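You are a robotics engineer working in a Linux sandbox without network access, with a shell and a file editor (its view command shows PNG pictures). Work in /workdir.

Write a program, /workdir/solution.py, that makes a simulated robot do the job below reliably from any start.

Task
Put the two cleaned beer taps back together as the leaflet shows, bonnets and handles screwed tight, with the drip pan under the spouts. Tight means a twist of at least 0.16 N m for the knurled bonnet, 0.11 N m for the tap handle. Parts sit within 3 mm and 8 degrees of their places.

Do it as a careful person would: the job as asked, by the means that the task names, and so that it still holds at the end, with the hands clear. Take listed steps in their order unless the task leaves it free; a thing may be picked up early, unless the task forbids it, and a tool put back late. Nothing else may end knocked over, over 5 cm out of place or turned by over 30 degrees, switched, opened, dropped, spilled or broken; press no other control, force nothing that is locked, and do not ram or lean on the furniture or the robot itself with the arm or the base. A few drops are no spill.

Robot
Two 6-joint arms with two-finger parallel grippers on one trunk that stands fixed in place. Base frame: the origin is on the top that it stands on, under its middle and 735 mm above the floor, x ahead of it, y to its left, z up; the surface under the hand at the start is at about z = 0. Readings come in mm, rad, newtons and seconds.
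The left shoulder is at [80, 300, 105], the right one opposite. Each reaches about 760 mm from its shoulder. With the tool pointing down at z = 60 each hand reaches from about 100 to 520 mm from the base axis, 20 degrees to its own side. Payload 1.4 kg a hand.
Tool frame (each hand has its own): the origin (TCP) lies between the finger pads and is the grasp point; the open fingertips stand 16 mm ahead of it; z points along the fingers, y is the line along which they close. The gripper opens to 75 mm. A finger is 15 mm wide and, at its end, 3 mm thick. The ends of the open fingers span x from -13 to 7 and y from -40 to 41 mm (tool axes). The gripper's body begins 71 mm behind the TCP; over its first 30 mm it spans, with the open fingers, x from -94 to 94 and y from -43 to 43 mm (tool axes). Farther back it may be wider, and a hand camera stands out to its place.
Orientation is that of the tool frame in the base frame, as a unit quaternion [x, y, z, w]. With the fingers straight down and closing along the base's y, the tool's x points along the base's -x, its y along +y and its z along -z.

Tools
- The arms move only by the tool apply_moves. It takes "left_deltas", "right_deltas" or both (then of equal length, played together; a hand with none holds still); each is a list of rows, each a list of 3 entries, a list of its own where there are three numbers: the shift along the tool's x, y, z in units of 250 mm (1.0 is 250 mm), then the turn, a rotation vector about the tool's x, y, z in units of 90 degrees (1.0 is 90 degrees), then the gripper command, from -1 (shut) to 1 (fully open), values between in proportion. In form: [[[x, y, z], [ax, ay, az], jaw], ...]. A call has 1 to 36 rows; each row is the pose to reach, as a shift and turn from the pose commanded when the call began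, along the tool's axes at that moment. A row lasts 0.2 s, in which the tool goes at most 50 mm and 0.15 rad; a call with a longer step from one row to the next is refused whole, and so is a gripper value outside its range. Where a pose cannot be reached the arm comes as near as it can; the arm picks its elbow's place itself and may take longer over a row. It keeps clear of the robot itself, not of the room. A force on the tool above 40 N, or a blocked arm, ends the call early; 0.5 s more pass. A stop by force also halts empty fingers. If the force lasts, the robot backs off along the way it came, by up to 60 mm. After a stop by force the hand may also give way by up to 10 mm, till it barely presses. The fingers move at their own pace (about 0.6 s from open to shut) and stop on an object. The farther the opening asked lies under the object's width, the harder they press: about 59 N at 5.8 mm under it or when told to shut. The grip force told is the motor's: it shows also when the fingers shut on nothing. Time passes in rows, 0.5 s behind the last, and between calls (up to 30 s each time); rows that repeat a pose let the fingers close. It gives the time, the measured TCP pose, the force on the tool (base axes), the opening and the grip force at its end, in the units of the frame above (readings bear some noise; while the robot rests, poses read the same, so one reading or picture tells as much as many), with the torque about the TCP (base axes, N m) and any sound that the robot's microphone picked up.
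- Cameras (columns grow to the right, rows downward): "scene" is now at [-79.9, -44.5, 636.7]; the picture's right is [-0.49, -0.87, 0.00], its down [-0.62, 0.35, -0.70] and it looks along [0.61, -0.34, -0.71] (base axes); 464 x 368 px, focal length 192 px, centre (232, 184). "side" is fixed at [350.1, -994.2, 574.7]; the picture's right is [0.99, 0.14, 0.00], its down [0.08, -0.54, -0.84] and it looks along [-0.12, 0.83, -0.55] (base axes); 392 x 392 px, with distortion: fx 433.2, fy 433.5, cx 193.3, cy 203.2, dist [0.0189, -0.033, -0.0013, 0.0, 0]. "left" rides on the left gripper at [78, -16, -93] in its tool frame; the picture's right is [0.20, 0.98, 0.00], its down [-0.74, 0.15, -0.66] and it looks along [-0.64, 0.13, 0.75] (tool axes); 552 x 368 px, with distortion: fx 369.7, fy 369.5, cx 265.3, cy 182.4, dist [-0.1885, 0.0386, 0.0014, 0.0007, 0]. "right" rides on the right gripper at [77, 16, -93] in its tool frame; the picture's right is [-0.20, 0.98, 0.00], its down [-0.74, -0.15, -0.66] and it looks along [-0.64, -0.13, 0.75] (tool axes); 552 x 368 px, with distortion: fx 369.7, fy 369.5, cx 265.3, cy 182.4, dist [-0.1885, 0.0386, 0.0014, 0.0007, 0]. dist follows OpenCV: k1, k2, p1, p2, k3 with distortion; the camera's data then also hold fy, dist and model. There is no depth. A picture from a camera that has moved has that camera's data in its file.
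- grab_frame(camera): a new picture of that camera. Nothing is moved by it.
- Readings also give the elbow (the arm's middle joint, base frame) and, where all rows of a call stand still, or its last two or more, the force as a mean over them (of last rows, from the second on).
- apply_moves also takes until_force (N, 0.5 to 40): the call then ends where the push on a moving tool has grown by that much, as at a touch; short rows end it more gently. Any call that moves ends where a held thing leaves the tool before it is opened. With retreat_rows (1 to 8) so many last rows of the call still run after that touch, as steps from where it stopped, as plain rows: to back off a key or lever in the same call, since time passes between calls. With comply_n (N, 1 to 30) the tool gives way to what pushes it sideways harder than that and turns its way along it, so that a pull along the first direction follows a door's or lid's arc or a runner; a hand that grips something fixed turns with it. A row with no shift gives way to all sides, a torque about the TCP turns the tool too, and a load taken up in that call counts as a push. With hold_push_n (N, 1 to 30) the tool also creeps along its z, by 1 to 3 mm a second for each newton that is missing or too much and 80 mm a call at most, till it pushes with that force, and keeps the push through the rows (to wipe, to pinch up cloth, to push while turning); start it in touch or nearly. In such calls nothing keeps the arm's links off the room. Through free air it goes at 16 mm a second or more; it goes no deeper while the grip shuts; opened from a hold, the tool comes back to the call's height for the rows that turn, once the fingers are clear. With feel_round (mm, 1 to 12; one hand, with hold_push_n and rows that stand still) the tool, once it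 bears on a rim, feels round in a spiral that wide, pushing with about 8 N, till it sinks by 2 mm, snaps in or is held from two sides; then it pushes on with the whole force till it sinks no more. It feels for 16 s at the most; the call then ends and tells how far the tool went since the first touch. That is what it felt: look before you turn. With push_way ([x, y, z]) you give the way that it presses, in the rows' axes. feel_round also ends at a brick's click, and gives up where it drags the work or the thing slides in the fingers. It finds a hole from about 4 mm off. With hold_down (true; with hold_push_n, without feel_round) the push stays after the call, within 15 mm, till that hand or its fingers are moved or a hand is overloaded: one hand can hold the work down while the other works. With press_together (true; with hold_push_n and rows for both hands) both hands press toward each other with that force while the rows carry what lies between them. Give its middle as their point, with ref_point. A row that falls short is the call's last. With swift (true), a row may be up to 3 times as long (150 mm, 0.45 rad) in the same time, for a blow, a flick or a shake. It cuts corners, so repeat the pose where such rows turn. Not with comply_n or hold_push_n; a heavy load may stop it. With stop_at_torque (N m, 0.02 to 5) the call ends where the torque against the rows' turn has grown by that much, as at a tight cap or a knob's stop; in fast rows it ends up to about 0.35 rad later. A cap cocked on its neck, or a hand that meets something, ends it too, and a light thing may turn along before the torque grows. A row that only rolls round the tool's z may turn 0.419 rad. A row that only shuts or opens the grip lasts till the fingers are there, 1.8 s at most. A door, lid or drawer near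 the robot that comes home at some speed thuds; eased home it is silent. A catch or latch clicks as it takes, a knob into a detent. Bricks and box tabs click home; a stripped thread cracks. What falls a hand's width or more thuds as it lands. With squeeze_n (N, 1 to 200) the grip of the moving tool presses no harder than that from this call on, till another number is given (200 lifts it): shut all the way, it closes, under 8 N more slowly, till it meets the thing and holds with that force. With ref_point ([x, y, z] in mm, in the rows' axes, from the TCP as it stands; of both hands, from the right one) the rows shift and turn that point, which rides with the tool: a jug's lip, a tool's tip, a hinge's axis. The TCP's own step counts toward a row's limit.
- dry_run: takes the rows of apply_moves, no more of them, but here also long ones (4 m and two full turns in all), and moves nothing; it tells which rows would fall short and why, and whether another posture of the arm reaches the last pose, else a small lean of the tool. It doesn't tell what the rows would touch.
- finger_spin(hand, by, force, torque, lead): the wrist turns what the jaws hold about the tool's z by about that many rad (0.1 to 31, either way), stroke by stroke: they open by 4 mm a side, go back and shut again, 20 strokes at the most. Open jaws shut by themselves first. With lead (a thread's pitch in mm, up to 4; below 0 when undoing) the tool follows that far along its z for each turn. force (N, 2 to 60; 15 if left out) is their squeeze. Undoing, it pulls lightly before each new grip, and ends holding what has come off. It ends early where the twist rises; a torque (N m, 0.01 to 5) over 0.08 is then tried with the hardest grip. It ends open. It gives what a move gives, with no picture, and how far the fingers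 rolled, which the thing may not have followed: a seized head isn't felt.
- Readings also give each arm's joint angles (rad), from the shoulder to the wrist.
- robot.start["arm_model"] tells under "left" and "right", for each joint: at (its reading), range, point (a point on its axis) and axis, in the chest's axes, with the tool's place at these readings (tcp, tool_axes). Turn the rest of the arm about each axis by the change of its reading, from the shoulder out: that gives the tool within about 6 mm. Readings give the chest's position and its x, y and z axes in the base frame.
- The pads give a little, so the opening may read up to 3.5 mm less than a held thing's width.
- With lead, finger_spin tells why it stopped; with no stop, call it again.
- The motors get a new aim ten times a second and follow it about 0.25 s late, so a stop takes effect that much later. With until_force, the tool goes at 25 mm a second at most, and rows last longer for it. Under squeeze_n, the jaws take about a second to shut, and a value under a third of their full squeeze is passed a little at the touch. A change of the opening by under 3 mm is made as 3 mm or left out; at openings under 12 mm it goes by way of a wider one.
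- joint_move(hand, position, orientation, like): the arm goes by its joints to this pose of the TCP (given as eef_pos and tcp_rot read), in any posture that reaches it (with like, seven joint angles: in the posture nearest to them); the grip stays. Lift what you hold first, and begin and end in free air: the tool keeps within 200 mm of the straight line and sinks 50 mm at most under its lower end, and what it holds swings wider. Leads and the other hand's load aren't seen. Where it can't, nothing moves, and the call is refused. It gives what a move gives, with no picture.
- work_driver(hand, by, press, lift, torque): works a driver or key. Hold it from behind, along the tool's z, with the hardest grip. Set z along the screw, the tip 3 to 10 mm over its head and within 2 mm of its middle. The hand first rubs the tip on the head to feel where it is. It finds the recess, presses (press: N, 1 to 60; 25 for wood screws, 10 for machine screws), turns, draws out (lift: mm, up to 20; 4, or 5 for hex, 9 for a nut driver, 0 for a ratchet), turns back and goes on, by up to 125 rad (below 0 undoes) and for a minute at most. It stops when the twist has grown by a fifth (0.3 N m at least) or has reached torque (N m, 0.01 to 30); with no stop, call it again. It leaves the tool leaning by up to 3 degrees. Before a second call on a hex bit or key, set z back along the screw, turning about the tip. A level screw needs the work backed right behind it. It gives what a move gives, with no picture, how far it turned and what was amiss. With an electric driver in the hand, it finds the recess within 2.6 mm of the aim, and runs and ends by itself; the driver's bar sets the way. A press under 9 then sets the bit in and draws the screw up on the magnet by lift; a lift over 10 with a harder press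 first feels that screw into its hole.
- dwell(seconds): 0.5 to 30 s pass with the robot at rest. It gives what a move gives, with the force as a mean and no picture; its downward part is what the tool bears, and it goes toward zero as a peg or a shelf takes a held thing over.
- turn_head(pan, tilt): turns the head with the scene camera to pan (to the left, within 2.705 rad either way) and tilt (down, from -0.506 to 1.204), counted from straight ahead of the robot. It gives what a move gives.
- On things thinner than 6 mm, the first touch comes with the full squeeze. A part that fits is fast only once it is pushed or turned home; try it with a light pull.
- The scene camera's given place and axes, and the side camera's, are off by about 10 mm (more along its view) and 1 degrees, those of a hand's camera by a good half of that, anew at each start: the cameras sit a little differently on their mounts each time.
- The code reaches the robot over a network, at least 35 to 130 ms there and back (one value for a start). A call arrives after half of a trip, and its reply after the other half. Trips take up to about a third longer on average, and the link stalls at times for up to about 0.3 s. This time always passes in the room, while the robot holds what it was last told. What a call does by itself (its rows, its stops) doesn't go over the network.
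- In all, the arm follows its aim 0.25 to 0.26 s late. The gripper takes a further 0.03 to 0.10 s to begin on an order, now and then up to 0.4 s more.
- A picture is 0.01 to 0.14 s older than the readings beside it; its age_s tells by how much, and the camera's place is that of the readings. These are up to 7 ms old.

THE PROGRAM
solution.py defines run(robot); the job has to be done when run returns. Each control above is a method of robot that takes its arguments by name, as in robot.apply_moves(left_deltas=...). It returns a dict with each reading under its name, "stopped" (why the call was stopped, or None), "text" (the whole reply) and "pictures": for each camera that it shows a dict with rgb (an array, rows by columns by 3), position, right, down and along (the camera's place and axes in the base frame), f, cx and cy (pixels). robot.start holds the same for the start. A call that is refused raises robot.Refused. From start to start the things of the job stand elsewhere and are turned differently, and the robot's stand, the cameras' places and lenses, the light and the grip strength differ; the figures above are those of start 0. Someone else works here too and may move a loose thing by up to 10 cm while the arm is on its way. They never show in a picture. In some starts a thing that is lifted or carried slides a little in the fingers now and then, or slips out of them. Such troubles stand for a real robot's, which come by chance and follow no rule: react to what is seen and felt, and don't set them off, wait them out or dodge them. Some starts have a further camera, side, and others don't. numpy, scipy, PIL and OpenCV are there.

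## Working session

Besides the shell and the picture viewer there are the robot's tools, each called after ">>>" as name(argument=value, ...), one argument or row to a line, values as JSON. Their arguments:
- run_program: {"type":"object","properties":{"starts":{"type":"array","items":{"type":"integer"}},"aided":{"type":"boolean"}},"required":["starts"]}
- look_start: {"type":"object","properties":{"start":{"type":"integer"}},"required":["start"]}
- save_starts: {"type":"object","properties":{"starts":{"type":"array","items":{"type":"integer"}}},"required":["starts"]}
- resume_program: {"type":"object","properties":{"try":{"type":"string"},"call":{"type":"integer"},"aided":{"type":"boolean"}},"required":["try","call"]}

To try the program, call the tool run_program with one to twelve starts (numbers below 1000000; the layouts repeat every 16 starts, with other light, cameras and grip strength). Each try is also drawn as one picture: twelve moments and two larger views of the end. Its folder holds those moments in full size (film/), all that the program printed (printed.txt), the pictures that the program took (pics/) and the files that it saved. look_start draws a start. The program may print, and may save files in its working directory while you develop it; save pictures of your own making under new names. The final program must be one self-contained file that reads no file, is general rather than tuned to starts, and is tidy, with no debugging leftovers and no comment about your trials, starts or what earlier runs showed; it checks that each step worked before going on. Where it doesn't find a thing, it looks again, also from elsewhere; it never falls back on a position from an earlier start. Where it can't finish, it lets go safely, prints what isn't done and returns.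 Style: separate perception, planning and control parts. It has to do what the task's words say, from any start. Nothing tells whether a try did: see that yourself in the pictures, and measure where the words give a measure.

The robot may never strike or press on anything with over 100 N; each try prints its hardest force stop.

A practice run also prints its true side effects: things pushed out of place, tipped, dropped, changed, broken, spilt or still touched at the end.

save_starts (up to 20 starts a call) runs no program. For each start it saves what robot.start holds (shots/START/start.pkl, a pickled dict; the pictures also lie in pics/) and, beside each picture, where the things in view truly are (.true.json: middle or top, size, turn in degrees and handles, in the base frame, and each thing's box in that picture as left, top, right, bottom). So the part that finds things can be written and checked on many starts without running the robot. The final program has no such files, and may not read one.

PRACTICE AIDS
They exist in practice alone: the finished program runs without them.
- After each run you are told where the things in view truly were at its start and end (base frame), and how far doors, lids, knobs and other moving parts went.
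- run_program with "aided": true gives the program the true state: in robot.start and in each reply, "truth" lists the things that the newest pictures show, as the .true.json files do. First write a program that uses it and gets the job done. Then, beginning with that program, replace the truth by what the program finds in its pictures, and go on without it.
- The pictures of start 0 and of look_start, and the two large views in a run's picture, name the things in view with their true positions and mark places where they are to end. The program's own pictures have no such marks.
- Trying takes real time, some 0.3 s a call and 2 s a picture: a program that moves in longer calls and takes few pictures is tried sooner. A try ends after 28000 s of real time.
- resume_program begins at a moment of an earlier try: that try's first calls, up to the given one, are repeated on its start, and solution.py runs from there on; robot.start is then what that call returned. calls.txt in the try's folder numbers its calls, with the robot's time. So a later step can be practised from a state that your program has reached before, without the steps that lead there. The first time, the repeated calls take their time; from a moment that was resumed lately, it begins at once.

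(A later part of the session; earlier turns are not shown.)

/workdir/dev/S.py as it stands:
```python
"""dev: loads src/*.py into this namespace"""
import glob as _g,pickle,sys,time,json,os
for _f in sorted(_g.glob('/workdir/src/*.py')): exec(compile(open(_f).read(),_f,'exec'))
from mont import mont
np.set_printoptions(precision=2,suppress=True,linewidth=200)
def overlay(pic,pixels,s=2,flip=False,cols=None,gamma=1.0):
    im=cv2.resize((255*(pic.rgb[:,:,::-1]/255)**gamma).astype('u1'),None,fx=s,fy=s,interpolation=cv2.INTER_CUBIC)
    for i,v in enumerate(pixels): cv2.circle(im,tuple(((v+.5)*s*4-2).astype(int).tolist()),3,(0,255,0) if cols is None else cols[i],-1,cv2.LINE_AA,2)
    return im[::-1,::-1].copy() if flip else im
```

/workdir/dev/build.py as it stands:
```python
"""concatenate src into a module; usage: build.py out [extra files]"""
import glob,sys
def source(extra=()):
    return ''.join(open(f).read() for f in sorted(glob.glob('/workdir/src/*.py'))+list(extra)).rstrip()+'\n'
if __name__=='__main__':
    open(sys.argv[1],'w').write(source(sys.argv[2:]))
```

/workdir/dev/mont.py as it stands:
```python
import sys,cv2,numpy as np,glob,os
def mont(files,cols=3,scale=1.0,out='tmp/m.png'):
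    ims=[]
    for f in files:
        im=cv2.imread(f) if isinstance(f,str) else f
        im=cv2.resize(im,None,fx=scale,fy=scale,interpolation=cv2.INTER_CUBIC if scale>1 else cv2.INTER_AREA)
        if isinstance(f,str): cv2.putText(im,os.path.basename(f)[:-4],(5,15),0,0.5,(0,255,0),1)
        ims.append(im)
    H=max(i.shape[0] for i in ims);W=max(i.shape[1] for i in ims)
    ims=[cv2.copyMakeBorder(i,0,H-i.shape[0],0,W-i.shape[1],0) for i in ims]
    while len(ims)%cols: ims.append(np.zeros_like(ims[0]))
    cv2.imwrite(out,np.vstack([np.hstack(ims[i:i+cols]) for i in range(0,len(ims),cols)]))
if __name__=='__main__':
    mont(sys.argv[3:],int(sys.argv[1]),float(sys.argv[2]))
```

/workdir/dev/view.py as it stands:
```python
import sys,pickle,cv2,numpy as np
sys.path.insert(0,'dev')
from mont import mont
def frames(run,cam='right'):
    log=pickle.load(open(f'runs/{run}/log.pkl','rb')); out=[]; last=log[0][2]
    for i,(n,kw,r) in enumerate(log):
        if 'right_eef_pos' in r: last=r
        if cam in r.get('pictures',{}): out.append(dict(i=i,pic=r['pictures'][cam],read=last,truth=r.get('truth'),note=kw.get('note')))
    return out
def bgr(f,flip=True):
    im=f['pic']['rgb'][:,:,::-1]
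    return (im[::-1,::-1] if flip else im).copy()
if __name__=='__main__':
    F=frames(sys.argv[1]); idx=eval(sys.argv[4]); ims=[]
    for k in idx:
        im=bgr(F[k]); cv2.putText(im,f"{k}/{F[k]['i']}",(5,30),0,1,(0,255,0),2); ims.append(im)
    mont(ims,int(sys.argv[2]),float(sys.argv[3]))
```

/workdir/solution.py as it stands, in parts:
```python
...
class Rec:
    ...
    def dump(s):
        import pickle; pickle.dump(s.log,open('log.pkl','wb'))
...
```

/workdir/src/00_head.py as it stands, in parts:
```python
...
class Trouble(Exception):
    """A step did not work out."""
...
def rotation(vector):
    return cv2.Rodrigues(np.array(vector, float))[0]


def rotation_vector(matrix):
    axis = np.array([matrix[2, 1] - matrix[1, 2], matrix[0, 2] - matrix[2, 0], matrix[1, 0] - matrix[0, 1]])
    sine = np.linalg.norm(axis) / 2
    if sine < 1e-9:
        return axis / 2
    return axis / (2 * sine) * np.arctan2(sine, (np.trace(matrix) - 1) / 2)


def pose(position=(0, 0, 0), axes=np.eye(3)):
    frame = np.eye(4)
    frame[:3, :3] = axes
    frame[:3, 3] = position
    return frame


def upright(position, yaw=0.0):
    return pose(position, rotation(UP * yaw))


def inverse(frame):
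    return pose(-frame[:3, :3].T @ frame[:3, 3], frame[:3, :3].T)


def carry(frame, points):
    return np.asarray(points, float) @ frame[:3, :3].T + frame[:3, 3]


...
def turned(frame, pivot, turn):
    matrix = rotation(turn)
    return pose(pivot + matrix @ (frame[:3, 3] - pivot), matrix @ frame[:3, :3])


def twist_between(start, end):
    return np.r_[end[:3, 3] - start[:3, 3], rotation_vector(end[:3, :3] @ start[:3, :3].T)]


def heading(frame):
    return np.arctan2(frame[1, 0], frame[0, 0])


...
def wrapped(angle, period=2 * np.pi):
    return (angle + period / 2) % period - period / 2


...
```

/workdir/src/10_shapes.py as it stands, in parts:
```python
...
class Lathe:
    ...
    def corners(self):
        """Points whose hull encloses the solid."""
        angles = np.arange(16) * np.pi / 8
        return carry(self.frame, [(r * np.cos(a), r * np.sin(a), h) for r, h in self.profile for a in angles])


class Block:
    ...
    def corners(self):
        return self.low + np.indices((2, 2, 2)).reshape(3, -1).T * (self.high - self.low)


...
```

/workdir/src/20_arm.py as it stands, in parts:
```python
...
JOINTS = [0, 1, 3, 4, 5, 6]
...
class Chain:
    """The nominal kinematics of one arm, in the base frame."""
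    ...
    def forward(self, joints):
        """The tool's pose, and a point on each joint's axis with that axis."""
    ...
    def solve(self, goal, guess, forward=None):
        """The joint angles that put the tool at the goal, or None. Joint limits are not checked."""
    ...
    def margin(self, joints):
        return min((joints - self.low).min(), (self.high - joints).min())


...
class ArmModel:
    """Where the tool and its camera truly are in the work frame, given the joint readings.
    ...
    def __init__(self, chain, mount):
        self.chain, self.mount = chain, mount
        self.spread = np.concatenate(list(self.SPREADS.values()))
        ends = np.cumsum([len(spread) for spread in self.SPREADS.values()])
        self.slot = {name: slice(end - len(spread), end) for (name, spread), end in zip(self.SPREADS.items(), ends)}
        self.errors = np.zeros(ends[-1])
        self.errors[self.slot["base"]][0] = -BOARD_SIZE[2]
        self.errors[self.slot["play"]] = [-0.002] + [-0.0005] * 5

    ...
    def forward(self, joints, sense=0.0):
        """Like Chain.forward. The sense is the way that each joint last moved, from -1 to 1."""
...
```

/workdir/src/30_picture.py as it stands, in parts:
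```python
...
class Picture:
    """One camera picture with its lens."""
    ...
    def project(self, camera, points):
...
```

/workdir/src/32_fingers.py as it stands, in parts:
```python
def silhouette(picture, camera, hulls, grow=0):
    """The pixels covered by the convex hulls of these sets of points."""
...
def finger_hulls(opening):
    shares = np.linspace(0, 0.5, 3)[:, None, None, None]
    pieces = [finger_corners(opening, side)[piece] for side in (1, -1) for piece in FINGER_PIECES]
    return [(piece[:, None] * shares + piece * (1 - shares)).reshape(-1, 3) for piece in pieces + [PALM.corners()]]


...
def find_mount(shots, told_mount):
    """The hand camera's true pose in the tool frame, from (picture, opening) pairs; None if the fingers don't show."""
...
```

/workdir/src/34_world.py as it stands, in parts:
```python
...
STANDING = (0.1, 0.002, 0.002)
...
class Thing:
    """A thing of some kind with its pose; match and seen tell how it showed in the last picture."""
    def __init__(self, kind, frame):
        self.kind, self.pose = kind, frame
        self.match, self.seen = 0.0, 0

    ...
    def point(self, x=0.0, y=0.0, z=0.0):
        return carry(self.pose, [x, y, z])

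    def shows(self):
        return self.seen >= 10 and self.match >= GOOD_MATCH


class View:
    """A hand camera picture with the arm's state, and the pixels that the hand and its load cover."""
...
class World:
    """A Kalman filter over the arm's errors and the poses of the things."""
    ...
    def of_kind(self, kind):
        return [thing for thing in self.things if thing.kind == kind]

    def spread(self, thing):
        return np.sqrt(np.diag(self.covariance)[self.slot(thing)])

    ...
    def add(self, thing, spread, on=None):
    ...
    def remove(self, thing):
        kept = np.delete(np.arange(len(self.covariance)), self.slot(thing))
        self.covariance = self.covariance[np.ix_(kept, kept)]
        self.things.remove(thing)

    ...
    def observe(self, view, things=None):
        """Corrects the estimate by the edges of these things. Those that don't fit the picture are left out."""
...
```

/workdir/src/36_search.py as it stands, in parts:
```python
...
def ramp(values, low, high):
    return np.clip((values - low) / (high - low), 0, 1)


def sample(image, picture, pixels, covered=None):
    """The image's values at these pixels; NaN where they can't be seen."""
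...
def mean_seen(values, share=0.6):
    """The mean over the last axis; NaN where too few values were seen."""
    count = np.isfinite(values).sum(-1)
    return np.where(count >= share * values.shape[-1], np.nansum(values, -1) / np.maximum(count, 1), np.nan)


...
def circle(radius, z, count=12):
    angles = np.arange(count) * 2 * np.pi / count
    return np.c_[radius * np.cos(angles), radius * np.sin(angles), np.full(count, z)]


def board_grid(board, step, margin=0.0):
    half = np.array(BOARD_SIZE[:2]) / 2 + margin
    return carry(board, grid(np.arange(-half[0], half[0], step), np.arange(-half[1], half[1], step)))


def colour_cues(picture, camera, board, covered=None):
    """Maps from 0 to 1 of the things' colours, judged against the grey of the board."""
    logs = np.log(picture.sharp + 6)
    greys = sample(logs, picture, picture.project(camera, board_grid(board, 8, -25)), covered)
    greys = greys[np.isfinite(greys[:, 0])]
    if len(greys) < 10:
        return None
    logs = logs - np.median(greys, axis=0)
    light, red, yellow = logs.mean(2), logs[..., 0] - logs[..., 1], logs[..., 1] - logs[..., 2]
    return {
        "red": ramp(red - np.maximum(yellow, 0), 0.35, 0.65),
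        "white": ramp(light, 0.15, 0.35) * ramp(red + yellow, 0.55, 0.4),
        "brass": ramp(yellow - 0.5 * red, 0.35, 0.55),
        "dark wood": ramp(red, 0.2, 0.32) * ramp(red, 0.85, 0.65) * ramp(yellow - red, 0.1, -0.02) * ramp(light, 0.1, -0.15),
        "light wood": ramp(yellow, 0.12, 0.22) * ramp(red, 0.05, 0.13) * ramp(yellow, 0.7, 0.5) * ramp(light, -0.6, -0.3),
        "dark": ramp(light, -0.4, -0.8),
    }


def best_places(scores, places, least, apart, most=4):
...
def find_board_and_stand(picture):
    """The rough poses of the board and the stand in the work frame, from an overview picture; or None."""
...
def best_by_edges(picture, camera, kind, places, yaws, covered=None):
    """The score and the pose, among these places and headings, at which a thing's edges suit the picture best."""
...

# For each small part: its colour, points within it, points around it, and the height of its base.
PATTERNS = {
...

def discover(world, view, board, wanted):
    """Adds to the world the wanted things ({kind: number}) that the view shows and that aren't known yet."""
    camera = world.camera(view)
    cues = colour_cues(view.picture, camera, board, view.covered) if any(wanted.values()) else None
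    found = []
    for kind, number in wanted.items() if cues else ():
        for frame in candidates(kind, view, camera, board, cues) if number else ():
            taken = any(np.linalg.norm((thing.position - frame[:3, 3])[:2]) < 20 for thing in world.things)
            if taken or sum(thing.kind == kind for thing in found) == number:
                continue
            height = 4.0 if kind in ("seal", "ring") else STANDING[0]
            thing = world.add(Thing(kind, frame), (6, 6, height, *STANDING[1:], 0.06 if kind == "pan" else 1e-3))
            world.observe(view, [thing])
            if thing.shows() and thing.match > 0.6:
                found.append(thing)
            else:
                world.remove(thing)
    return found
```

View /workdir/tmp/m.png

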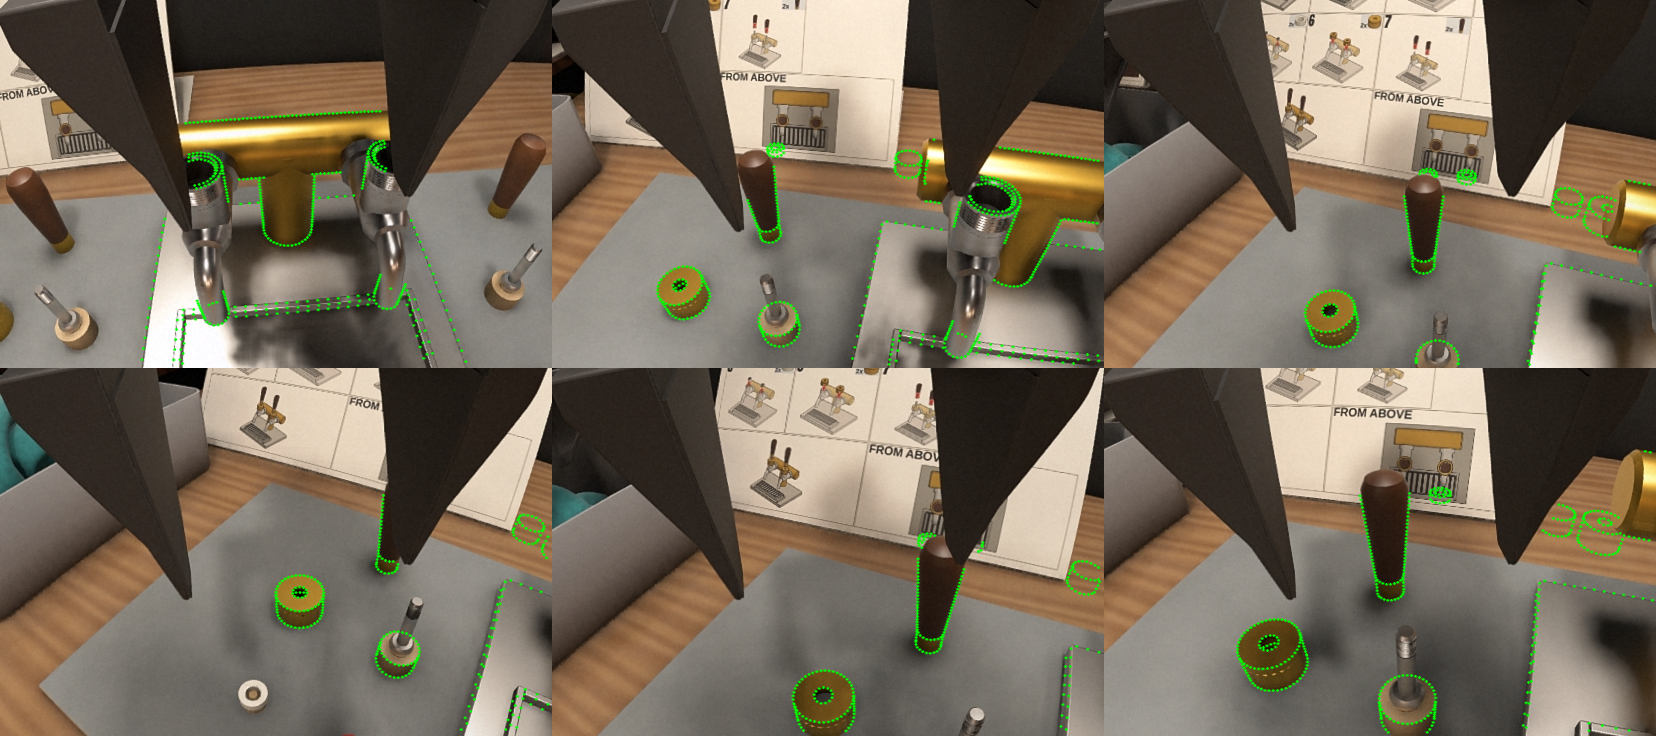

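```bash
cd /workdir && python - <<'E'
s=open('src/36_search.py').read()
s=s.replace('''        "dark": ramp(light, -0.4, -0.8),
''','''        "dark": ramp(light, -0.4, -0.8) * ramp(np.hypot(red, yellow), 0.3, 0.2),
        "grey": ramp(np.hypot(red, yellow), 0.2, 0.1) * ramp(light, 0.45, 0.25) * ramp(light, -1.3, -0.9),
''')
a=s.index('# For each small part'); b=s.index('def discover')
s=s[:a]+'''# For each small part: its colour, points within it, points on the board around it, and the height of its base.
PATTERNS = {
    "seal": ("red", circle(7.4, 3.5), circle(17, 0), PEG_TOP),
    "ring": ("white", circle(6.7, 5.5), circle(17, 0), PEG_TOP),
    "bonnet": ("brass", np.vstack([circle(13, 19), circle(13, 3)]), circle(32, 8), 0.0),
    "holder": ("light wood", np.vstack([circle(11.5, 15), circle(10, 3)]), circle(26, 7), 0.0),
    "handle": ("dark wood", np.vstack([circle(6, z, 4) for z in (26, 36, 46, 56)]), circle(22, 4), 0.0),
}


def candidates(kind, view, camera, board, cues):
    """The poses at which the picture may show a thing of this kind, the likeliest first."""
    def share(colour, points):
        pixels = view.picture.project(camera, places[:, None] + points)
        return mean_seen(sample(cues[colour], view.picture, pixels, view.covered))

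    if kind == "pan":
        places = board_grid(board, 3, 5)
        places = places[share("dark", circle(14, 12)) > 0.25]
        places = places[share("grey", circle(48, 5)) > 0.4]
        score, frame = best_by_edges(view.picture, camera, kind, places, np.radians(np.arange(-90, 90, 4)), view.covered)
        return [frame] if score > 0.4 else []
    colour, inside, outside, height = PATTERNS[kind]
    places = board_grid(board, 2.5, 10) + UP * height
    places = places[share(colour, inside[::3]) > 0.3]
    places = places[share("grey", outside) > 0.55]
    scores = share(colour, inside) - share(colour, outside)
    if kind == "handle":
        ferrule = share("brass", circle(5, 6, 6))
        scores = np.minimum(scores, ferrule) + 0.1 * (scores + ferrule)
    return [upright(place) for _, place in best_places(scores, places, 0.45, 25)]


'''+s[b:]
s=s.replace('''    cues = colour_cues(view.picture, camera, board, view.covered) if any(wanted.values()) else None
    found = []
''','''    cues = colour_cues(view.picture, camera, board, view.covered) if any(wanted.values()) else None
    found = []
    for stand in world.of_kind("stand") if cues else ():
        steel = silhouette(view.picture, camera, [carry(stand.pose, solid.corners()) for solid in SOLIDS["stand"]], 2)
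        for colour in set(cues) - {"red", "grey"}:
            cues[colour][steel] = 0
''')
open('src/36_search.py','w').write(s)
E
for r in 1 2 4; do python dev/t3.py 005_start$r | grep -v '\[\] ' | sed 's/^\([0-9]*\) \[[^]]*\][^[]*/\1 /' | cut -c1-220; done
```

```text
20 [('bonnet', [357.0, -19.0, 0.0]), ('handle', [437.0, -60.0, 0.0]), ('holder', [351.0, -99.0, -0.0])] 0.1 0.3
22 [('ring', [275.0, -35.0, 8.0])] 0.0 0.2
25 [('bonnet', [353.0, -21.0, 0.0]), ('seal', [272.0, -101.0, 8.0])] 0.0 0.5
28 [('handle', [430.0, -461.0, 0.0]), ('holder', [346.0, -421.0, -0.0])] 0.1 0.4
31 [('seal', [272.0, -420.0, 9.0]), ('ring', [272.0, -485.0, 8.0])] 0.0 0.3
33 [('pan', [343.0, -573.0, -0.0])] 0.1 0.7
stand [ 380. -260.    0.] [0.35 0.98 0.07]
bonnet [359.98 -18.94  -0.05] [0.93 0.94 0.09]
handle [440.18 -59.01  -0.18] [0.82 1.17 0.09]
holder [355.08 -99.24  -0.14] [0.71 0.91 0.09]
ring [279.6  -34.36   7.68] [0.93 0.75 0.45]
bonnet [359.82 -18.99  -0.03] [0.94 0.94 0.09]
seal [279.64 -99.68   7.95] [0.71 0.69 0.21]
handle [ 441.06 -460.75   -0.44] [0.62 1.16 0.09]
holder [ 355.75 -420.62   -0.37] [0.51 0.91 0.08]
seal [ 280.32 -420.51    7.91] [0.52 0.69 0.21]
ring [ 280.35 -485.77    7.89] [0.68 0.7  0.22]
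pan [ 350.76 -572.91   -0.49] [0.93 0.9  0.09]
{'offset': [-4.0, -2.4, 6.0, 32.2, -0.1, 56.7], 'gain': [2.5, -0.3, 3.2, -7.8, -8.1, -1.4], 'sag': [0.8, -2.7, 2.3], 'play': [-2.7, -1.0, -0.3, -1.0, -1.5, -1.3], 'stretch': [-0.2, -0.4], 'base': [-13939.2, -1.7, -13.2],
20 [('bonnet', [365.0, -23.0, 0.0]), ('handle', [445.0, -66.0, 0.0]), ('holder', [359.0, -104.0, 0.0])] 0.1 0.3
22 [('ring', [282.0, -38.0, 9.0])] 0.0 0.3
25 [('bonnet', [360.0, -24.0, 0.0]), ('seal', [279.0, -105.0, 8.0])] 0.1 0.5
28 [('handle', [436.0, -467.0, 0.0]), ('holder', [351.0, -426.0, -0.0])] 0.1 0.3
31 [('seal', [277.0, -425.0, 8.0]), ('ring', [276.0, -490.0, 8.0])] 0.0 0.3
33 [('pan', [347.0, -578.0, -0.0])] 0.0 0.8
stand [ 380. -260.    0.] [0.36 0.99 0.07]
bonnet [360.23 -18.6   -0.09] [0.92 0.95 0.09]
handle [440.6  -58.83  -0.18] [0.81 1.18 0.09]
holder [355.1  -99.16  -0.14] [0.7  0.92 0.09]
ring [279.4  -34.24   8.03] [0.93 0.79 0.58]
bonnet [360.09 -18.56  -0.09] [0.93 0.96 0.09]
seal [279.65 -99.46   7.87] [0.7  0.71 0.21]
handle [ 440.98 -460.73   -0.45] [0.63 1.16 0.09]
holder [ 355.53 -420.59   -0.38] [0.53 0.91 0.08]
seal [ 280.1  -420.44    7.67] [0.55 0.7  0.29]
ring [ 280.07 -485.74    7.65] [0.7  0.7  0.23]
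pan [ 350.21 -572.63   -0.42] [0.94 0.9  0.09]
{'offset': [-5.7, 1.6, 8.2, 7.7, 5.2, -54.5], 'gain': [2.8, -0.8, 3.6, -6.9, -9.6, 1.1], 'sag': [0.8, -2.1, 1.4], 'play': [-2.4, -1.2, -0.6, -0.8, -1.3, -1.1], 'stretch': [-0.0, -0.2], 'base': [-12168.4, -1.3, -17.0], 'm
20 [('bonnet', [369.0, -17.0, 0.0]), ('handle', [448.0, -62.0, 0.0]), ('holder', [360.0, -97.0, 0.0])] 0.1 0.3
22 [('ring', [283.0, -31.0, 9.0])] 0.0 0.2
25 [('bonnet', [363.0, -18.0, 0.0]), ('seal', [282.0, -97.0, 8.0])] 0.0 0.3
28 [('handle', [441.0, -459.0, 0.0]), ('holder', [356.0, -418.0, -0.0])] 0.1 0.3
29 [('ring', [497.0, 22.0, 7.0])] 0.1 0.2
31 [('seal', [284.0, -417.0, 10.0])] 0.0 0.2
33 [('pan', [358.0, -571.0, 0.0])] 0.0 0.7
stand [ 380. -260.   -0.] [0.37 0.93 0.07]
bonnet [360.02 -18.75   0.05] [0.88 0.9  0.09]
handle [440.41 -58.84  -0.03] [0.77 1.11 0.09]
holder [355.05 -99.14  -0.02] [0.67 0.87 0.09]
ring [279.56 -34.05   7.81] [0.91 0.75 0.54]
bonnet [359.96 -18.68   0.04] [0.89 0.91 0.09]
seal [279.63 -99.53   7.97] [0.69 0.68 0.23]
handle [ 440.88 -460.95   -0.28] [0.61 1.1  0.09]
holder [ 355.36 -420.65   -0.23] [0.52 0.86 0.09]
ring [493.79  20.52   6.67] [1.78 1.78 0.64]
seal [ 279.92 -420.54    7.65] [0.55 0.67 0.3 ]
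pan [ 349.99 -573.36   -0.37] [0.9  0.86 0.09]
{'offset': [-6.0, 2.9, -3.7, -17.2, -30.8, 29.6], 'gain': [2.8, 3.0, 6.5, -9.3, -13.8, -8.8], 'sag': [0.3, -3.0, 0.9], 'play': [-2.4, -0.4, -0.2, -2.2, -1.8, -2.3], 'stretch': [-0.9, -1.2], 'base': [-11550.2, -3.8, -4.8]
```

```bash
cd /workdir && ls runs/006_start1 runs/006_start1/film runs/005_start2/film runs/008_start2/film | head -70 | tr '\n' ' '; python dev/mont.py 3 1.0 $(ls runs/005_start2/film/* | sed -n '2p;5p;7p;9p;11p;12p')
```

```text
runs/005_start2/film: 00_0s.png 01_12s.png 02_28s.png 03_40s.png 04_57s.png 05_68s.png 06_84s.png 07_95s.png 08_112s.png 09_126s.png 10_149s.png 11_164s.png  runs/006_start1: calls.txt film film.png log.pkl pics printed.txt solution.py  runs/006_start1/film: 00_0s.png 01_6s.png 02_12s.png 03_23s.png 04_29s.png 05_34s.png 06_40s.png 07_47s.png 08_53s.png 09_65s.png 10_71s.png 11_72s.png  runs/008_start2/film: 00_0s.png 01_23s.png 02_43s.png 03_68s.png 04_89s.png 05_128s.png 06_157s.png 07_200s.png 08_241s.png 09_310s.png 10_370s.png 11_441s.png 
```

View /workdir/tmp/m.png

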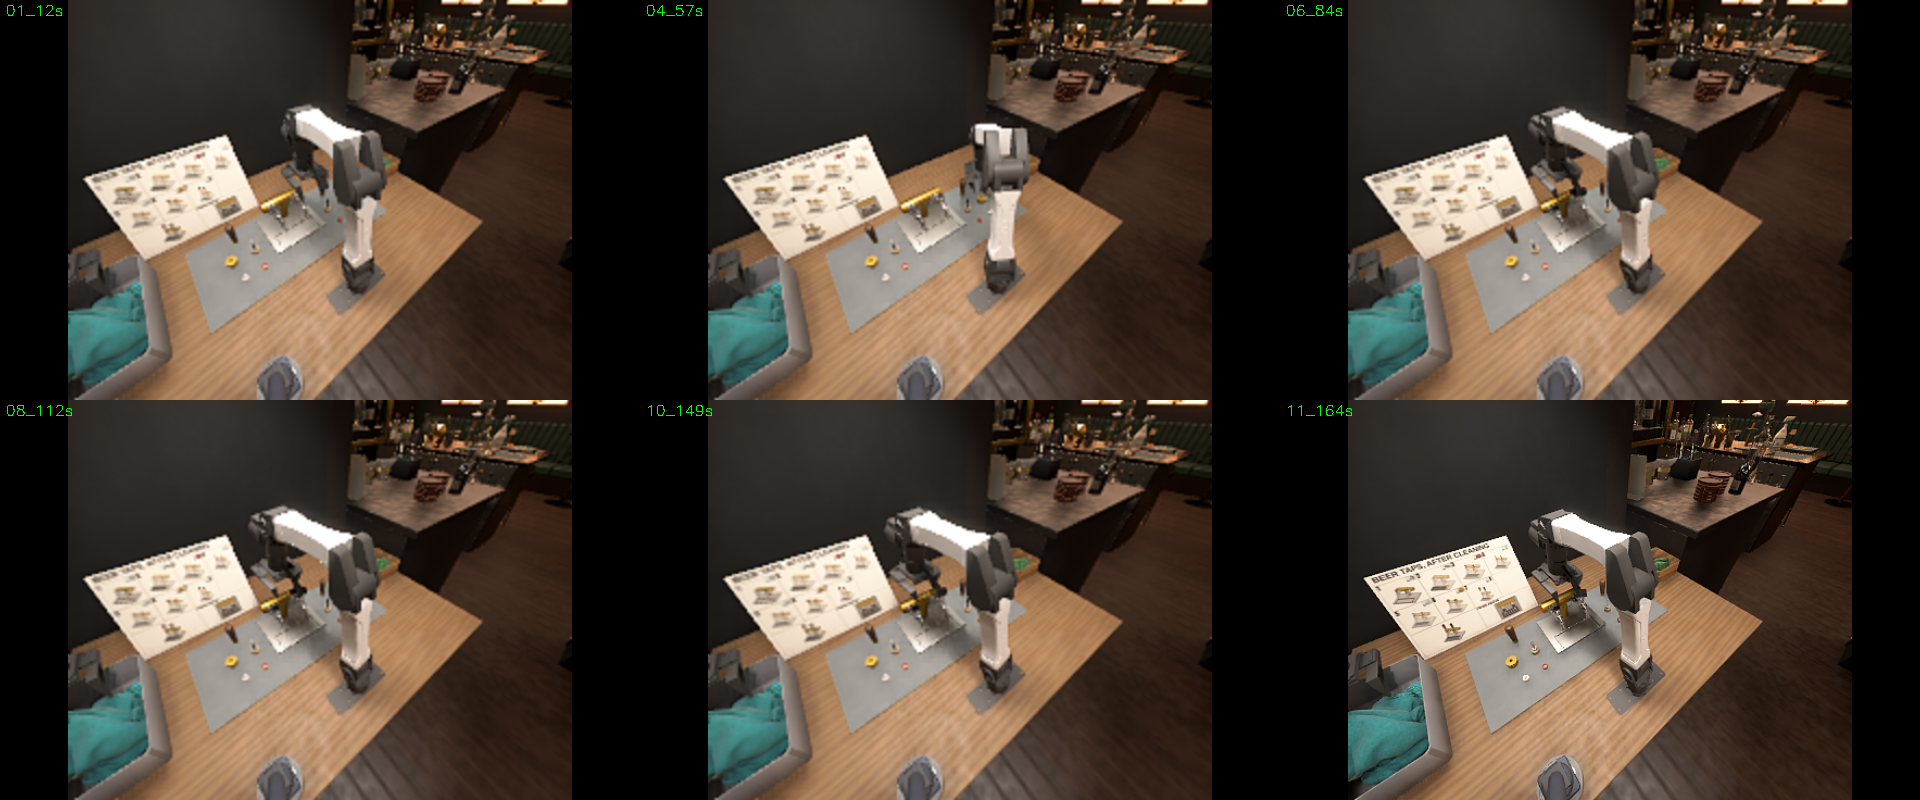

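```bash
cd /workdir && python - <<'E'
s=open('src/36_search.py').read()
s=s[:s.index('def discover')]+'''def discover(world, view, board, kinds):
    """Searches the view for things of these kinds: a known one gains a sighting, a new one joins the world."""
    camera = world.camera(view)
    cues = colour_cues(view.picture, camera, board, view.covered)
    if cues is None:
        return
    for stand in world.of_kind("stand"):
        steel = silhouette(view.picture, camera, [carry(stand.pose, solid.corners()) for solid in SOLIDS["stand"]], 2)
        for colour in set(cues) - {"red", "grey"}:
            cues[colour][steel] = 0

    def neighbours(position, reach):
        return [thing for thing in world.things if np.linalg.norm((thing.position - position)[:2]) < reach]

    for kind in kinds:
        for frame in candidates(kind, view, camera, board, cues):
            known = [thing for thing in neighbours(frame[:3, 3], 15) if thing.kind == kind and thing.shows()]
            if not known:
                height = 4.0 if kind in ("seal", "ring") else STANDING[0]
                new = world.add(Thing(kind, frame), (4, 4, height, *STANDING[1:], 0.06 if kind == "pan" else 1e-3))
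                world.observe(view, [new])
                rivals = [thing for thing in neighbours(new.position, 15) if thing is not new and thing.shows()]
                if new.shows() and new.match > 0.6 and not rivals:
                    known = [new]
                else:
                    world.remove(new)
            for thing in known:
                thing.sightings += 1


'''
open('src/36_search.py','w').write(s)
s=open('src/34_world.py').read()
s=s.replace('self.match, self.seen = 0.0, 0','self.match, self.seen, self.sightings = 0.0, 0, 0')
open('src/34_world.py','w').write(s)
s=open('src/20_arm.py').read()
s=s.replace('= -BOARD_SIZE[2]','= -BOARD_SIZE[2] - 2')
open('src/20_arm.py','w').write(s)
E
cat > src/50_servo.py <<'E'
# ======================================================================================
# Control: the arm
# ======================================================================================

FRICTION = np.array([0.006, 0.016, 0.017, 0.015, 0.012, 0.013])
SHAKE_SIGNS = np.array([1, 1, -1, 1, -1, 1])
MOST_ROWS = 36


class Servo:
    """Drives one arm by joint angles. Each joint trails its command by its friction."""

    def __init__(self, robot, hand, chain):
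        self.robot, self.hand, self.chain = robot, hand, chain
        self.command, self.joints, self.sense = chain.rest.copy(), chain.rest.copy(), np.zeros(6)
        self.reply, self.jaw, self.squeeze = robot.start, FULL_OPENING, 200

    def reading(self, name):
        return np.array(self.reply[f"{self.hand}_{name}"])

    @property
    def opening(self):
        return float(self.reading("opening"))

    def told_tool(self):
        return pose(self.reading("eef_pos"), Rotation.from_quat(self.reading("tcp_rot")).as_matrix())

    def _take(self, reply):
        self.reply = reply
        told = self.reading("joint angles")[JOINTS]
        joints = self.chain.solve(self.told_tool(), told)
        joints = told if joints is None or np.abs(joints - told).max() > 0.01 else joints
        self.sense = np.clip(self.sense + (joints - self.joints) / 0.003, -1, 1)
        self.joints = joints

    def play(self, commands, jaws=None, **options):
        """Sends joint commands, one a row, with the finger openings to go with them."""
        commands = np.clip(commands, self.chain.low + 0.002, self.chain.high - 0.002)
        jaws = np.clip(np.broadcast_to(self.jaw if jaws is None else jaws, len(commands)), 0, FULL_OPENING)
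        for first in range(0, len(commands), MOST_ROWS):
            back, rows = inverse(self.chain.forward(self.command)[0]), []
            for command, jaw in zip(commands[first:first + MOST_ROWS], jaws[first:]):
                step = back @ self.chain.forward(command)[0]
                rows.append([(step[:3, 3] / 250).tolist(), (rotation_vector(step[:3, :3]) / (np.pi / 2)).tolist(), 2 * jaw / FULL_OPENING - 1])
            self._take(self.robot.apply_moves(**{f"{self.hand}_deltas": rows}, squeeze_n=self.squeeze, **options))
            self.command, self.jaw = command, float(jaw)
            if self.reply["stopped"]:
                self.command = self.joints.copy()
                raise Trouble(f"the arm stopped: {self.reply['stopped']}")

    def leading(self, path):
        """The commands that draw the joints along a path against their friction."""
        commands, expected = [], self.joints.copy()
        for joints in path:
            way = joints - expected
            moving = np.abs(way) > 0.001
            commands.append(joints + FRICTION * np.sign(way) * moving)
            expected = np.where(moving, joints, expected)
        return np.array(commands)

    def stepped(self, waypoints, pace):
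        """A path through the waypoints in rows of at most this pace in mm, and a turn to match."""
        path, last = [], self.joints
        for joints in waypoints:
            step = twist_between(self.chain.forward(last)[0], self.chain.forward(joints)[0])
            turn = max(np.linalg.norm(step[3:]), np.abs(joints - last).max())
            count = int(max(np.linalg.norm(step[:3]) / pace, turn / min(0.07, pace / 250))) + 1
            path += [last + (joints - last) * (i + 1) / count for i in range(count)]
            last = joints
        return np.array(path)

    def follow(self, waypoints, pace=20.0, jaw=None):
        self.play(self.leading(self.stepped(waypoints, pace)), jaw)

    def shake_to(self, target, chosen=1.0, strongest=1.6, rows=16):
        """Rocks the chosen joints about the target with a dying swing, so that friction leaves them near it."""
        swings = np.linspace(strongest, 0.8, rows) * (-1) ** (np.arange(rows) // 2)
        self.play(np.vstack([target + np.outer(swings, FRICTION * SHAKE_SIGNS * chosen), target]))

    def grip(self, opening, force=200):
        self.squeeze = force
        self.play([self.command] * 3, opening)

    def picture(self, camera):
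        return Picture(self.robot.grab_frame(camera=camera)["pictures"][camera])


E
cat > src/40_plan.py <<'E'
# ======================================================================================
# Planning
# ======================================================================================

def tool_pose(position, yaw, pitch):
    """The tool pointing down, its fingertips swung forward by the pitch, facing along the yaw."""
    return pose(position, rotation(UP * yaw) @ rotation([0, -pitch, 0]) @ np.diag([-1.0, 1.0, -1.0]))


def level(yaw):
    return np.array([np.cos(yaw), np.sin(yaw), 0.0])


class Planner:
    """Turns true tool poses into joint angles and finds ways between them."""

    def __init__(self, world):
        self.world, self.arm, self.chain = world, world.arm, world.arm.chain
        self.foot = self.chain.pivots[0] * [1, 1, 0]

    def bearing(self, point):
        return np.arctan2(point[1] - self.foot[1], point[0] - self.foot[0])

    def joints_for(self, tool, guess=None, margin=0.025):
        """The joint angles for this pose, or None if it is out of reach."""
        if guess is None:
            bearing = self.bearing(tool[:3, 3])
            roll = wrapped(bearing - np.arctan2(tool[1, 1], tool[0, 1]) + np.pi / 2)
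            guess = self.arm.USUAL_POSTURE + [bearing, 0, 0, 0, 0, roll]
        joints = self.chain.solve(tool, guess, self.arm.forward)
        return joints if joints is not None and self.chain.margin(joints) >= margin else None

    def survey(self, board, stand):
        """Poses for looking over the board, from the stand outward to either end."""
        ends = sorted(self.bearing(carry(board, [0, side * BOARD_SIZE[1] / 2, 0])) for side in (1, -1))
        middle = self.bearing(stand[:3, 3])
        outward = [np.linspace(middle, end, 4)[1:] for end in (ends[1] - 0.1, ends[0] + 0.05)]
        stops = [(middle, 220, 12), (middle, 170, 4)]
        for bearings in outward:
            stops += [(bearing, 220, 14) for bearing in bearings] + [(bearing + 0.1, 175, 4) for bearing in bearings[::-1]]
        return [tool_pose(self.foot + 215 * level(bearing) + UP * height, bearing, np.radians(pitch)) for bearing, height, pitch in stops]


E
cat > src/60_work.py <<'E'
# ======================================================================================
# Control: looking, carrying and fitting
# ======================================================================================

PARTS = {"pan": 1, "bonnet": 2, "handle": 2, "holder": 2, "seal": 2, "ring": 2}


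class Worker:
    """One arm with its camera, and what it knows of the work."""

    def __init__(self, robot):
        found = find_board_and_stand(Picture(robot.start["pictures"]["scene"]))
        if found is None:
            raise Trouble("the tap stand was not found")
        self.board, stand = found
        hand = "right" if stand[1, 3] < 0 else "left"
        chain = Chain(robot.start, hand)
        self.servo = Servo(robot, hand, chain)
        first = Picture(robot.start["pictures"][hand])
        self.told_mount = inverse(self.servo.told_tool()) @ first.told_pose
        self.arm = ArmModel(chain, self.told_mount)
        self.world = World(self.arm)
        self.plan = Planner(self.world)
        self.stand = self.world.add(Thing("stand", stand), (15, 15, *STANDING, 0.05))

    def tool(self):
        return self.arm.forward(self.servo.joints, self.servo.sense)[0]

    def reach(self, tool, guess=None):
        joints = self.plan.joints_for(tool, guess)
        if joints is None:
            raise Trouble("a pose is out of reach")
        return joints

    def view(self):
        servo = self.servo
        picture = servo.picture(servo.hand)
        joints = servo.chain.solve(picture.told_pose @ inverse(self.told_mount), servo.joints)
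        fingers = silhouette(picture, self.arm.mount, finger_hulls(servo.opening), 3)
        return View(picture, servo.joints if joints is None else joints, servo.sense, fingers)

    def look(self):
        view = self.view()
        self.world.observe(view)
        return view

    def calibrate_mount(self):
        shots = []
        for opening in (FULL_OPENING, 15, 45):
            self.servo.grip(opening)
            shots.append((self.servo.picture(self.servo.hand), self.servo.opening))
        mount = find_mount(shots, self.told_mount)
        if mount is None:
            raise Trouble("the fingers do not show in the hand camera")
        self.arm.mount = mount

    def survey(self):
        stops = self.plan.survey(self.board, self.stand.pose)
        here = self.tool()
        self.servo.follow([self.reach(turned(stops[0], self.plan.foot, UP * (self.plan.bearing(here[:3, 3]) - self.plan.bearing(stops[0][:3, 3]))))])
        self.calibrate_mount()
        for index, stop in enumerate(stops):
            self.servo.follow([self.reach(stop)], 30, FULL_OPENING)
            view = self.look()
            if index:
                discover(self.world, view, self.board, PARTS)
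        for kind, number in PARTS.items():
            for thing in sorted(self.world.of_kind(kind), key=lambda thing: -thing.sightings)[number:]:
                self.world.remove(thing)


E
cat > dev/harness.py <<'E'
# ---- dev harness
import pickle,time,sys,traceback
np.set_printoptions(precision=1,suppress=True,linewidth=200)
class Rec:
    def __init__(s,robot):
        s._r=robot; s.start=robot.start; s.Refused=robot.Refused; s.n=0; s.log=[]; s.clock=0; s.truth=None
    def __getattr__(s,n):
        if n.startswith('_'): raise AttributeError(n)
        f=getattr(s._r,n)
        def g(**kw):
            s.n+=1; r=f(**kw); s.clock=r.get('clock',s.clock); s.truth=r.get('truth',s.truth)
            if n!='grab_frame':
                if 'reach' in r['text'] or r['stopped'] or 'sound' in r['text'] or 'heard' in r['text']: say('!!',n,r['stopped'],[l for l in r['text'].split('\n') if not l.startswith(('left_','right','chest','head','clock'))])
            s.log.append((s.n,n,{k:v for k,v in r.items() if k!='pictures' and not k.startswith('left')}))
            return r
        return g
    def __getstate__(s): return dict(n=s.n)
REC=None; TRACE=open('trace.txt','w'); NV=[0]
def say(*a):
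    print(f'[{REC.n}|{REC.clock:.0f}]',*a,file=TRACE,flush=True)
def save_view(w,view,tag=''):
    pic=view.picture; cam=w.world.camera(view); NV[0]+=1
    d=dict(jpg=cv2.imencode('.png',pic.rgb.astype('u1'))[1],lens=(pic.focal,pic.centre,pic.distortion),cam=cam,mount=w.arm.mount,tool=w.arm.forward(view.joints,view.sense)[0],opening=w.servo.opening,
           things=[(t.kind,t.pose) for t in w.world.things],held=getattr(w,'held',None) and (w.held.kind,w.held.pose),n=REC.n,tag=tag)
    pickle.dump(d,open(f'view{REC.n:04d}.pkl','wb'))
_look=Worker.look
def look(w,*a,**k):
    before=w.tool(); v=_look(w,*a,**k); e=twist_between(before,w.tool())*[1,1,1,1e3,1e3,1e3]
    h=getattr(w,'held',None)
    say('look',w.tool()[:3,3],'corr',e,' '.join(f'{t.kind[:2]}{t.match*100:.0f}' for t in w.world.things if t.seen>=10),*(['held',h.position,np.degrees(h.pose[:3,2]),round(h.match,2),h.seen] if h else []))
    save_view(w,v); return v
Worker.look=look
def checkpoint(w,name):
    pickle.dump(w.__dict__ and dump_state(w),open(f'ck_{name}.pkl','wb')); say('CHECKPOINT',name,'call',REC.n); print('ck',name,REC.n)
def dump_state(o,memo=None):
    memo={} if memo is None else memo
    if id(o) in memo: return memo[id(o)]
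    if isinstance(o,Rec): return ('@robot',)
    if type(o).__name__ in globals() and isinstance(globals()[type(o).__name__],type) and hasattr(o,'__dict__') and type(o).__module__==Rec.__module__:
        r=memo[id(o)]={'@class':type(o).__name__}; r.update({k:dump_state(v,memo) for k,v in o.__dict__.items()}); return r
    if isinstance(o,list): return [dump_state(v,memo) for v in o]
    if isinstance(o,dict): return {k:dump_state(v,memo) for k,v in o.items() if k!='pictures'}
    return o
def load_state(o,memo=None):
    memo={} if memo is None else memo
    if id(o) in memo: return memo[id(o)]
    if isinstance(o,tuple) and len(o)==1 and o[0]=='@robot': return REC
    if isinstance(o,dict) and '@class' in o:
        r=memo[id(o)]=object.__new__(globals()[o['@class']]); r.__dict__.update({k:load_state(v,memo) for k,v in o.items() if k!='@class'}); return r
    if isinstance(o,list): return [load_state(v,memo) for v in o]
    if isinstance(o,dict): return {k:load_state(v,memo) for k,v in o.items()}
    return o
def restore(run,name):
    return load_state(pickle.load(open(f'/workdir/runs/{run}/ck_{name}.pkl','rb')))
def run(robot):
    global REC
    REC=Rec(robot); t0=time.time()
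    try: main(REC)
    except Exception: say(traceback.format_exc()); print(traceback.format_exc()[-900:])
    finally: pickle.dump(REC.log,open('log.pkl','wb')); print('real',round(time.time()-t0),'cpu',round(time.process_time()),'calls',REC.n)
E
cat > dev/e1.py <<'E'
def main(robot):
    w=Worker(robot); w.survey(); checkpoint(w,'survey'); S=w.servo; rad=np.radians
    for t in w.world.things: say(t.kind,t.position,round(np.degrees(heading(t.pose)),1),t.sightings,w.world.spread(t)[:3])
    def go(p,yaw,pitch,pace=25,jaw=None): S.follow([w.reach(tool_pose(p,rad(yaw),rad(pitch)))],pace,jaw)
    pan=w.world.of_kind('pan')[0]
    for yaw in (-40,0,45):
        go(pan.position+[0,0,70],yaw,10); w.look()
    go([300,-600,180],-40,20)
    for yaw,jaw in ((0,75),(-90,75),(-90,0),(0,0)):
        go([300,-620,130],yaw,0,jaw=jaw); S.picture('side'); say('side',w.tool())
    for h in (60,35): go([235,-450,h],-35,10,jaw=3); w.look()
    for z in range(22,4,-2):
        q=w.reach(tool_pose([235,-450,z],rad(-35),rad(10))); S.shake_to(q,rows=8,strongest=1.3); t=w.tool(); say('touch',z,t[:3,3],'tips',carry(t,[7,0,16])[2].round(2),carry(t,[-6,0,15.2])[2].round(2),S.reading('ft_force'))
    w.look(); go([235,-450,80],-35,10)
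    t=S.told_tool(); r=robot.joint_move(hand='right',position=t[:3,3].tolist(),orientation=S.reading('tcp_rot').tolist(),like=S.reading('joint angles').tolist()); say(r['text'][:400]); q=S.joints.copy(); S._take(r); S.command=q; say((S.joints-q)*1e3)
    for i in range(3): S.shake_to(q); say((S.joints-q)*1e3)
E
python dev/build.py solution.py dev/harness.py dev/e1.py && python -c "import solution" && rm -f trace.txt
```

```text
(no output)
```

>>> run_program(
  starts=[0],
  aided=true,
)

```text
start 0: the program ran to its end; ended at 0 s after 0 calls; force stops 0; side effects: none; picture: runs/009_start0/film.png
truly, at the start (base frame, mm): tap seal middle [280.0, -100.0, 19.0], turned -90.0 degrees; tap lever middle [355.0, -100.0, 42.0], turned -90.0 degrees; bearing ring middle [280.0, -35.0, 20.0], turned -90.0 degrees; tap seal middle [280.0, -420.0, 19.0], turned -90.0 degrees; tap lever middle [355.0, -420.0, 42.0], turned 0.0 degrees; bearing ring middle [280.0, -485.0, 20.0], turned -90.0 degrees; drip pan middle [350.0, -570.0, 18.0], turned 0.0 degrees; knurled bonnet middle [360.0, -20.0, 19.0], turned -90.0 degrees; tap handle middle [440.0, -60.0, 53.0], turned -90.0 degrees; knurled bonnet middle [360.0, -500.0, 19.0], turned -90.0 degrees; tap handle middle [440.0, -460.0, 53.0], turned -90.0 degrees; wash basket middle [355.0, 302.0, 50.0], turned 0.0 degrees; tap leaflet middle [641.0, 87.0, 133.0], turned -84.0 degrees; tap board middle [350.0, -260.0, 13.0], turned -90.0 degrees; tap stand middle [377.0, -266.0, 77.0], turned -90.0 degrees; small wooden bin middle [425.0, -790.0, 38.0], turned -90.0 degrees
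truly, at the end (base frame, mm): tap seal middle [280.0, -100.0, 19.0], turned -90.0 degrees; tap lever middle [355.0, -100.0, 42.0], turned -90.0 degrees; bearing ring middle [280.0, -35.0, 20.0], turned -90.0 degrees; tap seal middle [280.0, -420.0, 19.0], turned -90.0 degrees; tap lever middle [355.0, -420.0, 42.0], turned 0.0 degrees; bearing ring middle [280.0, -485.0, 20.0], turned -90.0 degrees; drip pan middle [350.0, -570.0, 18.0], turned 0.0 degrees; knurled bonnet middle [360.0, -20.0, 19.0], turned -90.0 degrees; tap handle middle [440.0, -60.0, 53.0], turned -90.0 degrees; knurled bonnet middle [360.0, -500.0, 19.0], turned -90.0 degrees; tap handle middle [440.0, -460.0, 53.0], turned -90.0 degrees; wash basket middle [355.0, 302.0, 50.0], turned 0.0 degrees; tap leaflet middle [641.0, 87.0, 133.0], turned -84.0 degrees; tap board middle [350.0, -260.0, 13.0], turned -90.0 degrees; tap stand middle [377.0, -266.0, 77.0], turned -90.0 degrees; small wooden bin middle [425.0, -790.0, 38.0], turned -90.0 degrees
Traceback (most recent call last):
  File "solution.py", line 1195, in run
    try: main(REC)
         ~~~~^^^^^
  File "solution.py", line 1199, in main
    w=Worker(robot); w.survey(); checkpoint(w,'survey'); S=w.servo; rad=np.radians
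                     ~~~~~~~~^^
  File "solution.py", line 1126, in survey
    self.servo.follow([self.reach(turned(stops[0], self.plan.foot, UP * (self.plan.bearing(here[:3, 3]) - self.plan.bearing(stops[0][:3, 3]))))])
                       ~~~~~~~~~~^^^^^^^^^^^^^^^^^^^^^^^^^^^^^^^^^^^^^^^^^^^^^^^^^^^^^^^^^^^^^^^^^^^^^^^^^^^^^^^^^^^^^^^^^^^^^^^^^^^^^^^^^^^^^^
  File "solution.py", line 1098, in reach
    raise Trouble("a pose is out of reach")
<run_path>.Trouble: a pose is out of reach

real 1 cpu 1 calls 0
```

```bash
cd /workdir && wc -l src/*.py | tail -12; cat > dev/t4.py <<'E'
from S import *
s=pickle.load(open('shots/1/start.pkl','rb')); ch=Chain(s,'right'); arm=ArmModel(ch,np.eye(4)); P=Planner(World(arm))
print('z\\r',*['%7d'%r for r in range(160,480,30)])
for z in (20,60,100,140,160,180,200,220,240,260,280):
    row=[]
    for r in range(160,480,30):
        ok=[p for p in range(-30,70,2) if P.joints_for(tool_pose(P.foot+[r,0,z],0,np.radians(p))) is not None]
        row.append('%3d..%2d'%(min(ok),max(ok)) if ok else '   -   ')
    print('%3d'%z,*row)
E
python dev/t4.py
```

```text
   94 src/00_head.py
  145 src/10_shapes.py
  117 src/20_arm.py
  134 src/30_picture.py
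   83 src/32_fingers.py
  179 src/34_world.py
  184 src/36_search.py
   43 src/40_plan.py
   87 src/50_servo.py
   71 src/60_work.py
 1137 total
z\r     160     190     220     250     280     310     340     370     400     430     460
 20 -30..-4 -30.. 4 -30..10 -30..18 -28..24 -24..30 -18..36 -14..42 -10..48  -4..54   2..62
 60 -30.. 8 -30..14 -28..20 -24..26 -20..30 -16..36 -12..42  -8..46  -4..52   0..58   6..66
100 -20..22 -20..26 -18..30 -14..36 -12..40 -10..44  -6..48  -2..52   2..58   6..64  10..68
140  -4..40  -6..40  -6..42  -4..46  -2..48   0..52   2..56   4..60   8..64  12..68  16..68
160   2..48   0..48   0..48   0..50   2..54   4..56   6..60   8..64  12..68  14..68  20..68
180  10..56   8..54   6..54   6..56   6..58   8..60  10..64  12..68  14..68  18..68  22..68
200  16..62  12..62  12..60  10..62  10..64  12..66  14..68  16..68  18..68  22..68  26..68
220  22..68  18..68  16..66  16..66  16..68  16..68  18..68  20..68  22..68  24..68  28..68
240  28..68  24..68  22..68  20..68  20..68  20..68  22..68  24..68  26..68  28..68  32..68
260  32..68  28..68  26..68  24..68  24..68  24..68  26..68  28..68  30..68  32..68  36..68
280  36..68  34..68  30..68  30..68  28..68  28..68  30..68  30..68  34..68  36..68  40..68
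```

```bash
cd /workdir && python - <<'E'
s=open('src/40_plan.py').read()
s=s.replace('''    def survey(self''','''    def pitched(self, position, yaw, wish):
        """The pose at this position whose pitch is nearest to the wish among those within reach."""
        for change in sorted(np.radians(np.arange(-30, 31, 2)), key=abs):
            tool = tool_pose(position, yaw, wish + change)
            if self.joints_for(tool, margin=0.05) is not None:
                return tool
        raise Trouble("a place is out of reach")

    def survey(self''')
s=s.replace('stops = [(middle, 220, 12), (middle, 170, 4)]','stops = [(middle, 205, 16), (middle, 165, 6)]').replace('(bearing, 220, 14)','(bearing, 205, 18)').replace('175, 4)','165, 6)')
s=s.replace('return [tool_pose(self.foot + 215 * level(bearing) + UP * height, bearing, np.radians(pitch)) for bearing, height, pitch in stops]','return [(self.foot + 215 * level(bearing) + UP * height, bearing, np.radians(pitch)) for bearing, height, pitch in stops]')
open('src/40_plan.py','w').write(s)
s=open('src/60_work.py').read()
s=s.replace("self.servo.follow([self.reach(turned(stops[0], self.plan.foot, UP * (self.plan.bearing(here[:3, 3]) - self.plan.bearing(stops[0][:3, 3]))))])","self.servo.follow([self.reach(turned(self.plan.pitched(*stops[0]), self.plan.foot, UP * (self.plan.bearing(here[:3, 3]) - stops[0][1])))])")
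s=s.replace("[self.reach(stop)]","[self.reach(self.plan.pitched(*stop))]")
open('src/60_work.py','w').write(s)
s=open('dev/e1.py').read()
s=s.replace("w.reach(tool_pose(p,rad(yaw),rad(pitch)))","w.reach(w.plan.pitched(p,rad(yaw),rad(pitch)))").replace("go([300,-620,130],yaw,0,jaw=jaw)","go([240,-560,110],yaw,0,jaw=jaw)")
open('dev/e1.py','w').write(s)
E
python dev/build.py solution.py dev/harness.py dev/e1.py
```

```text
(no output)
```

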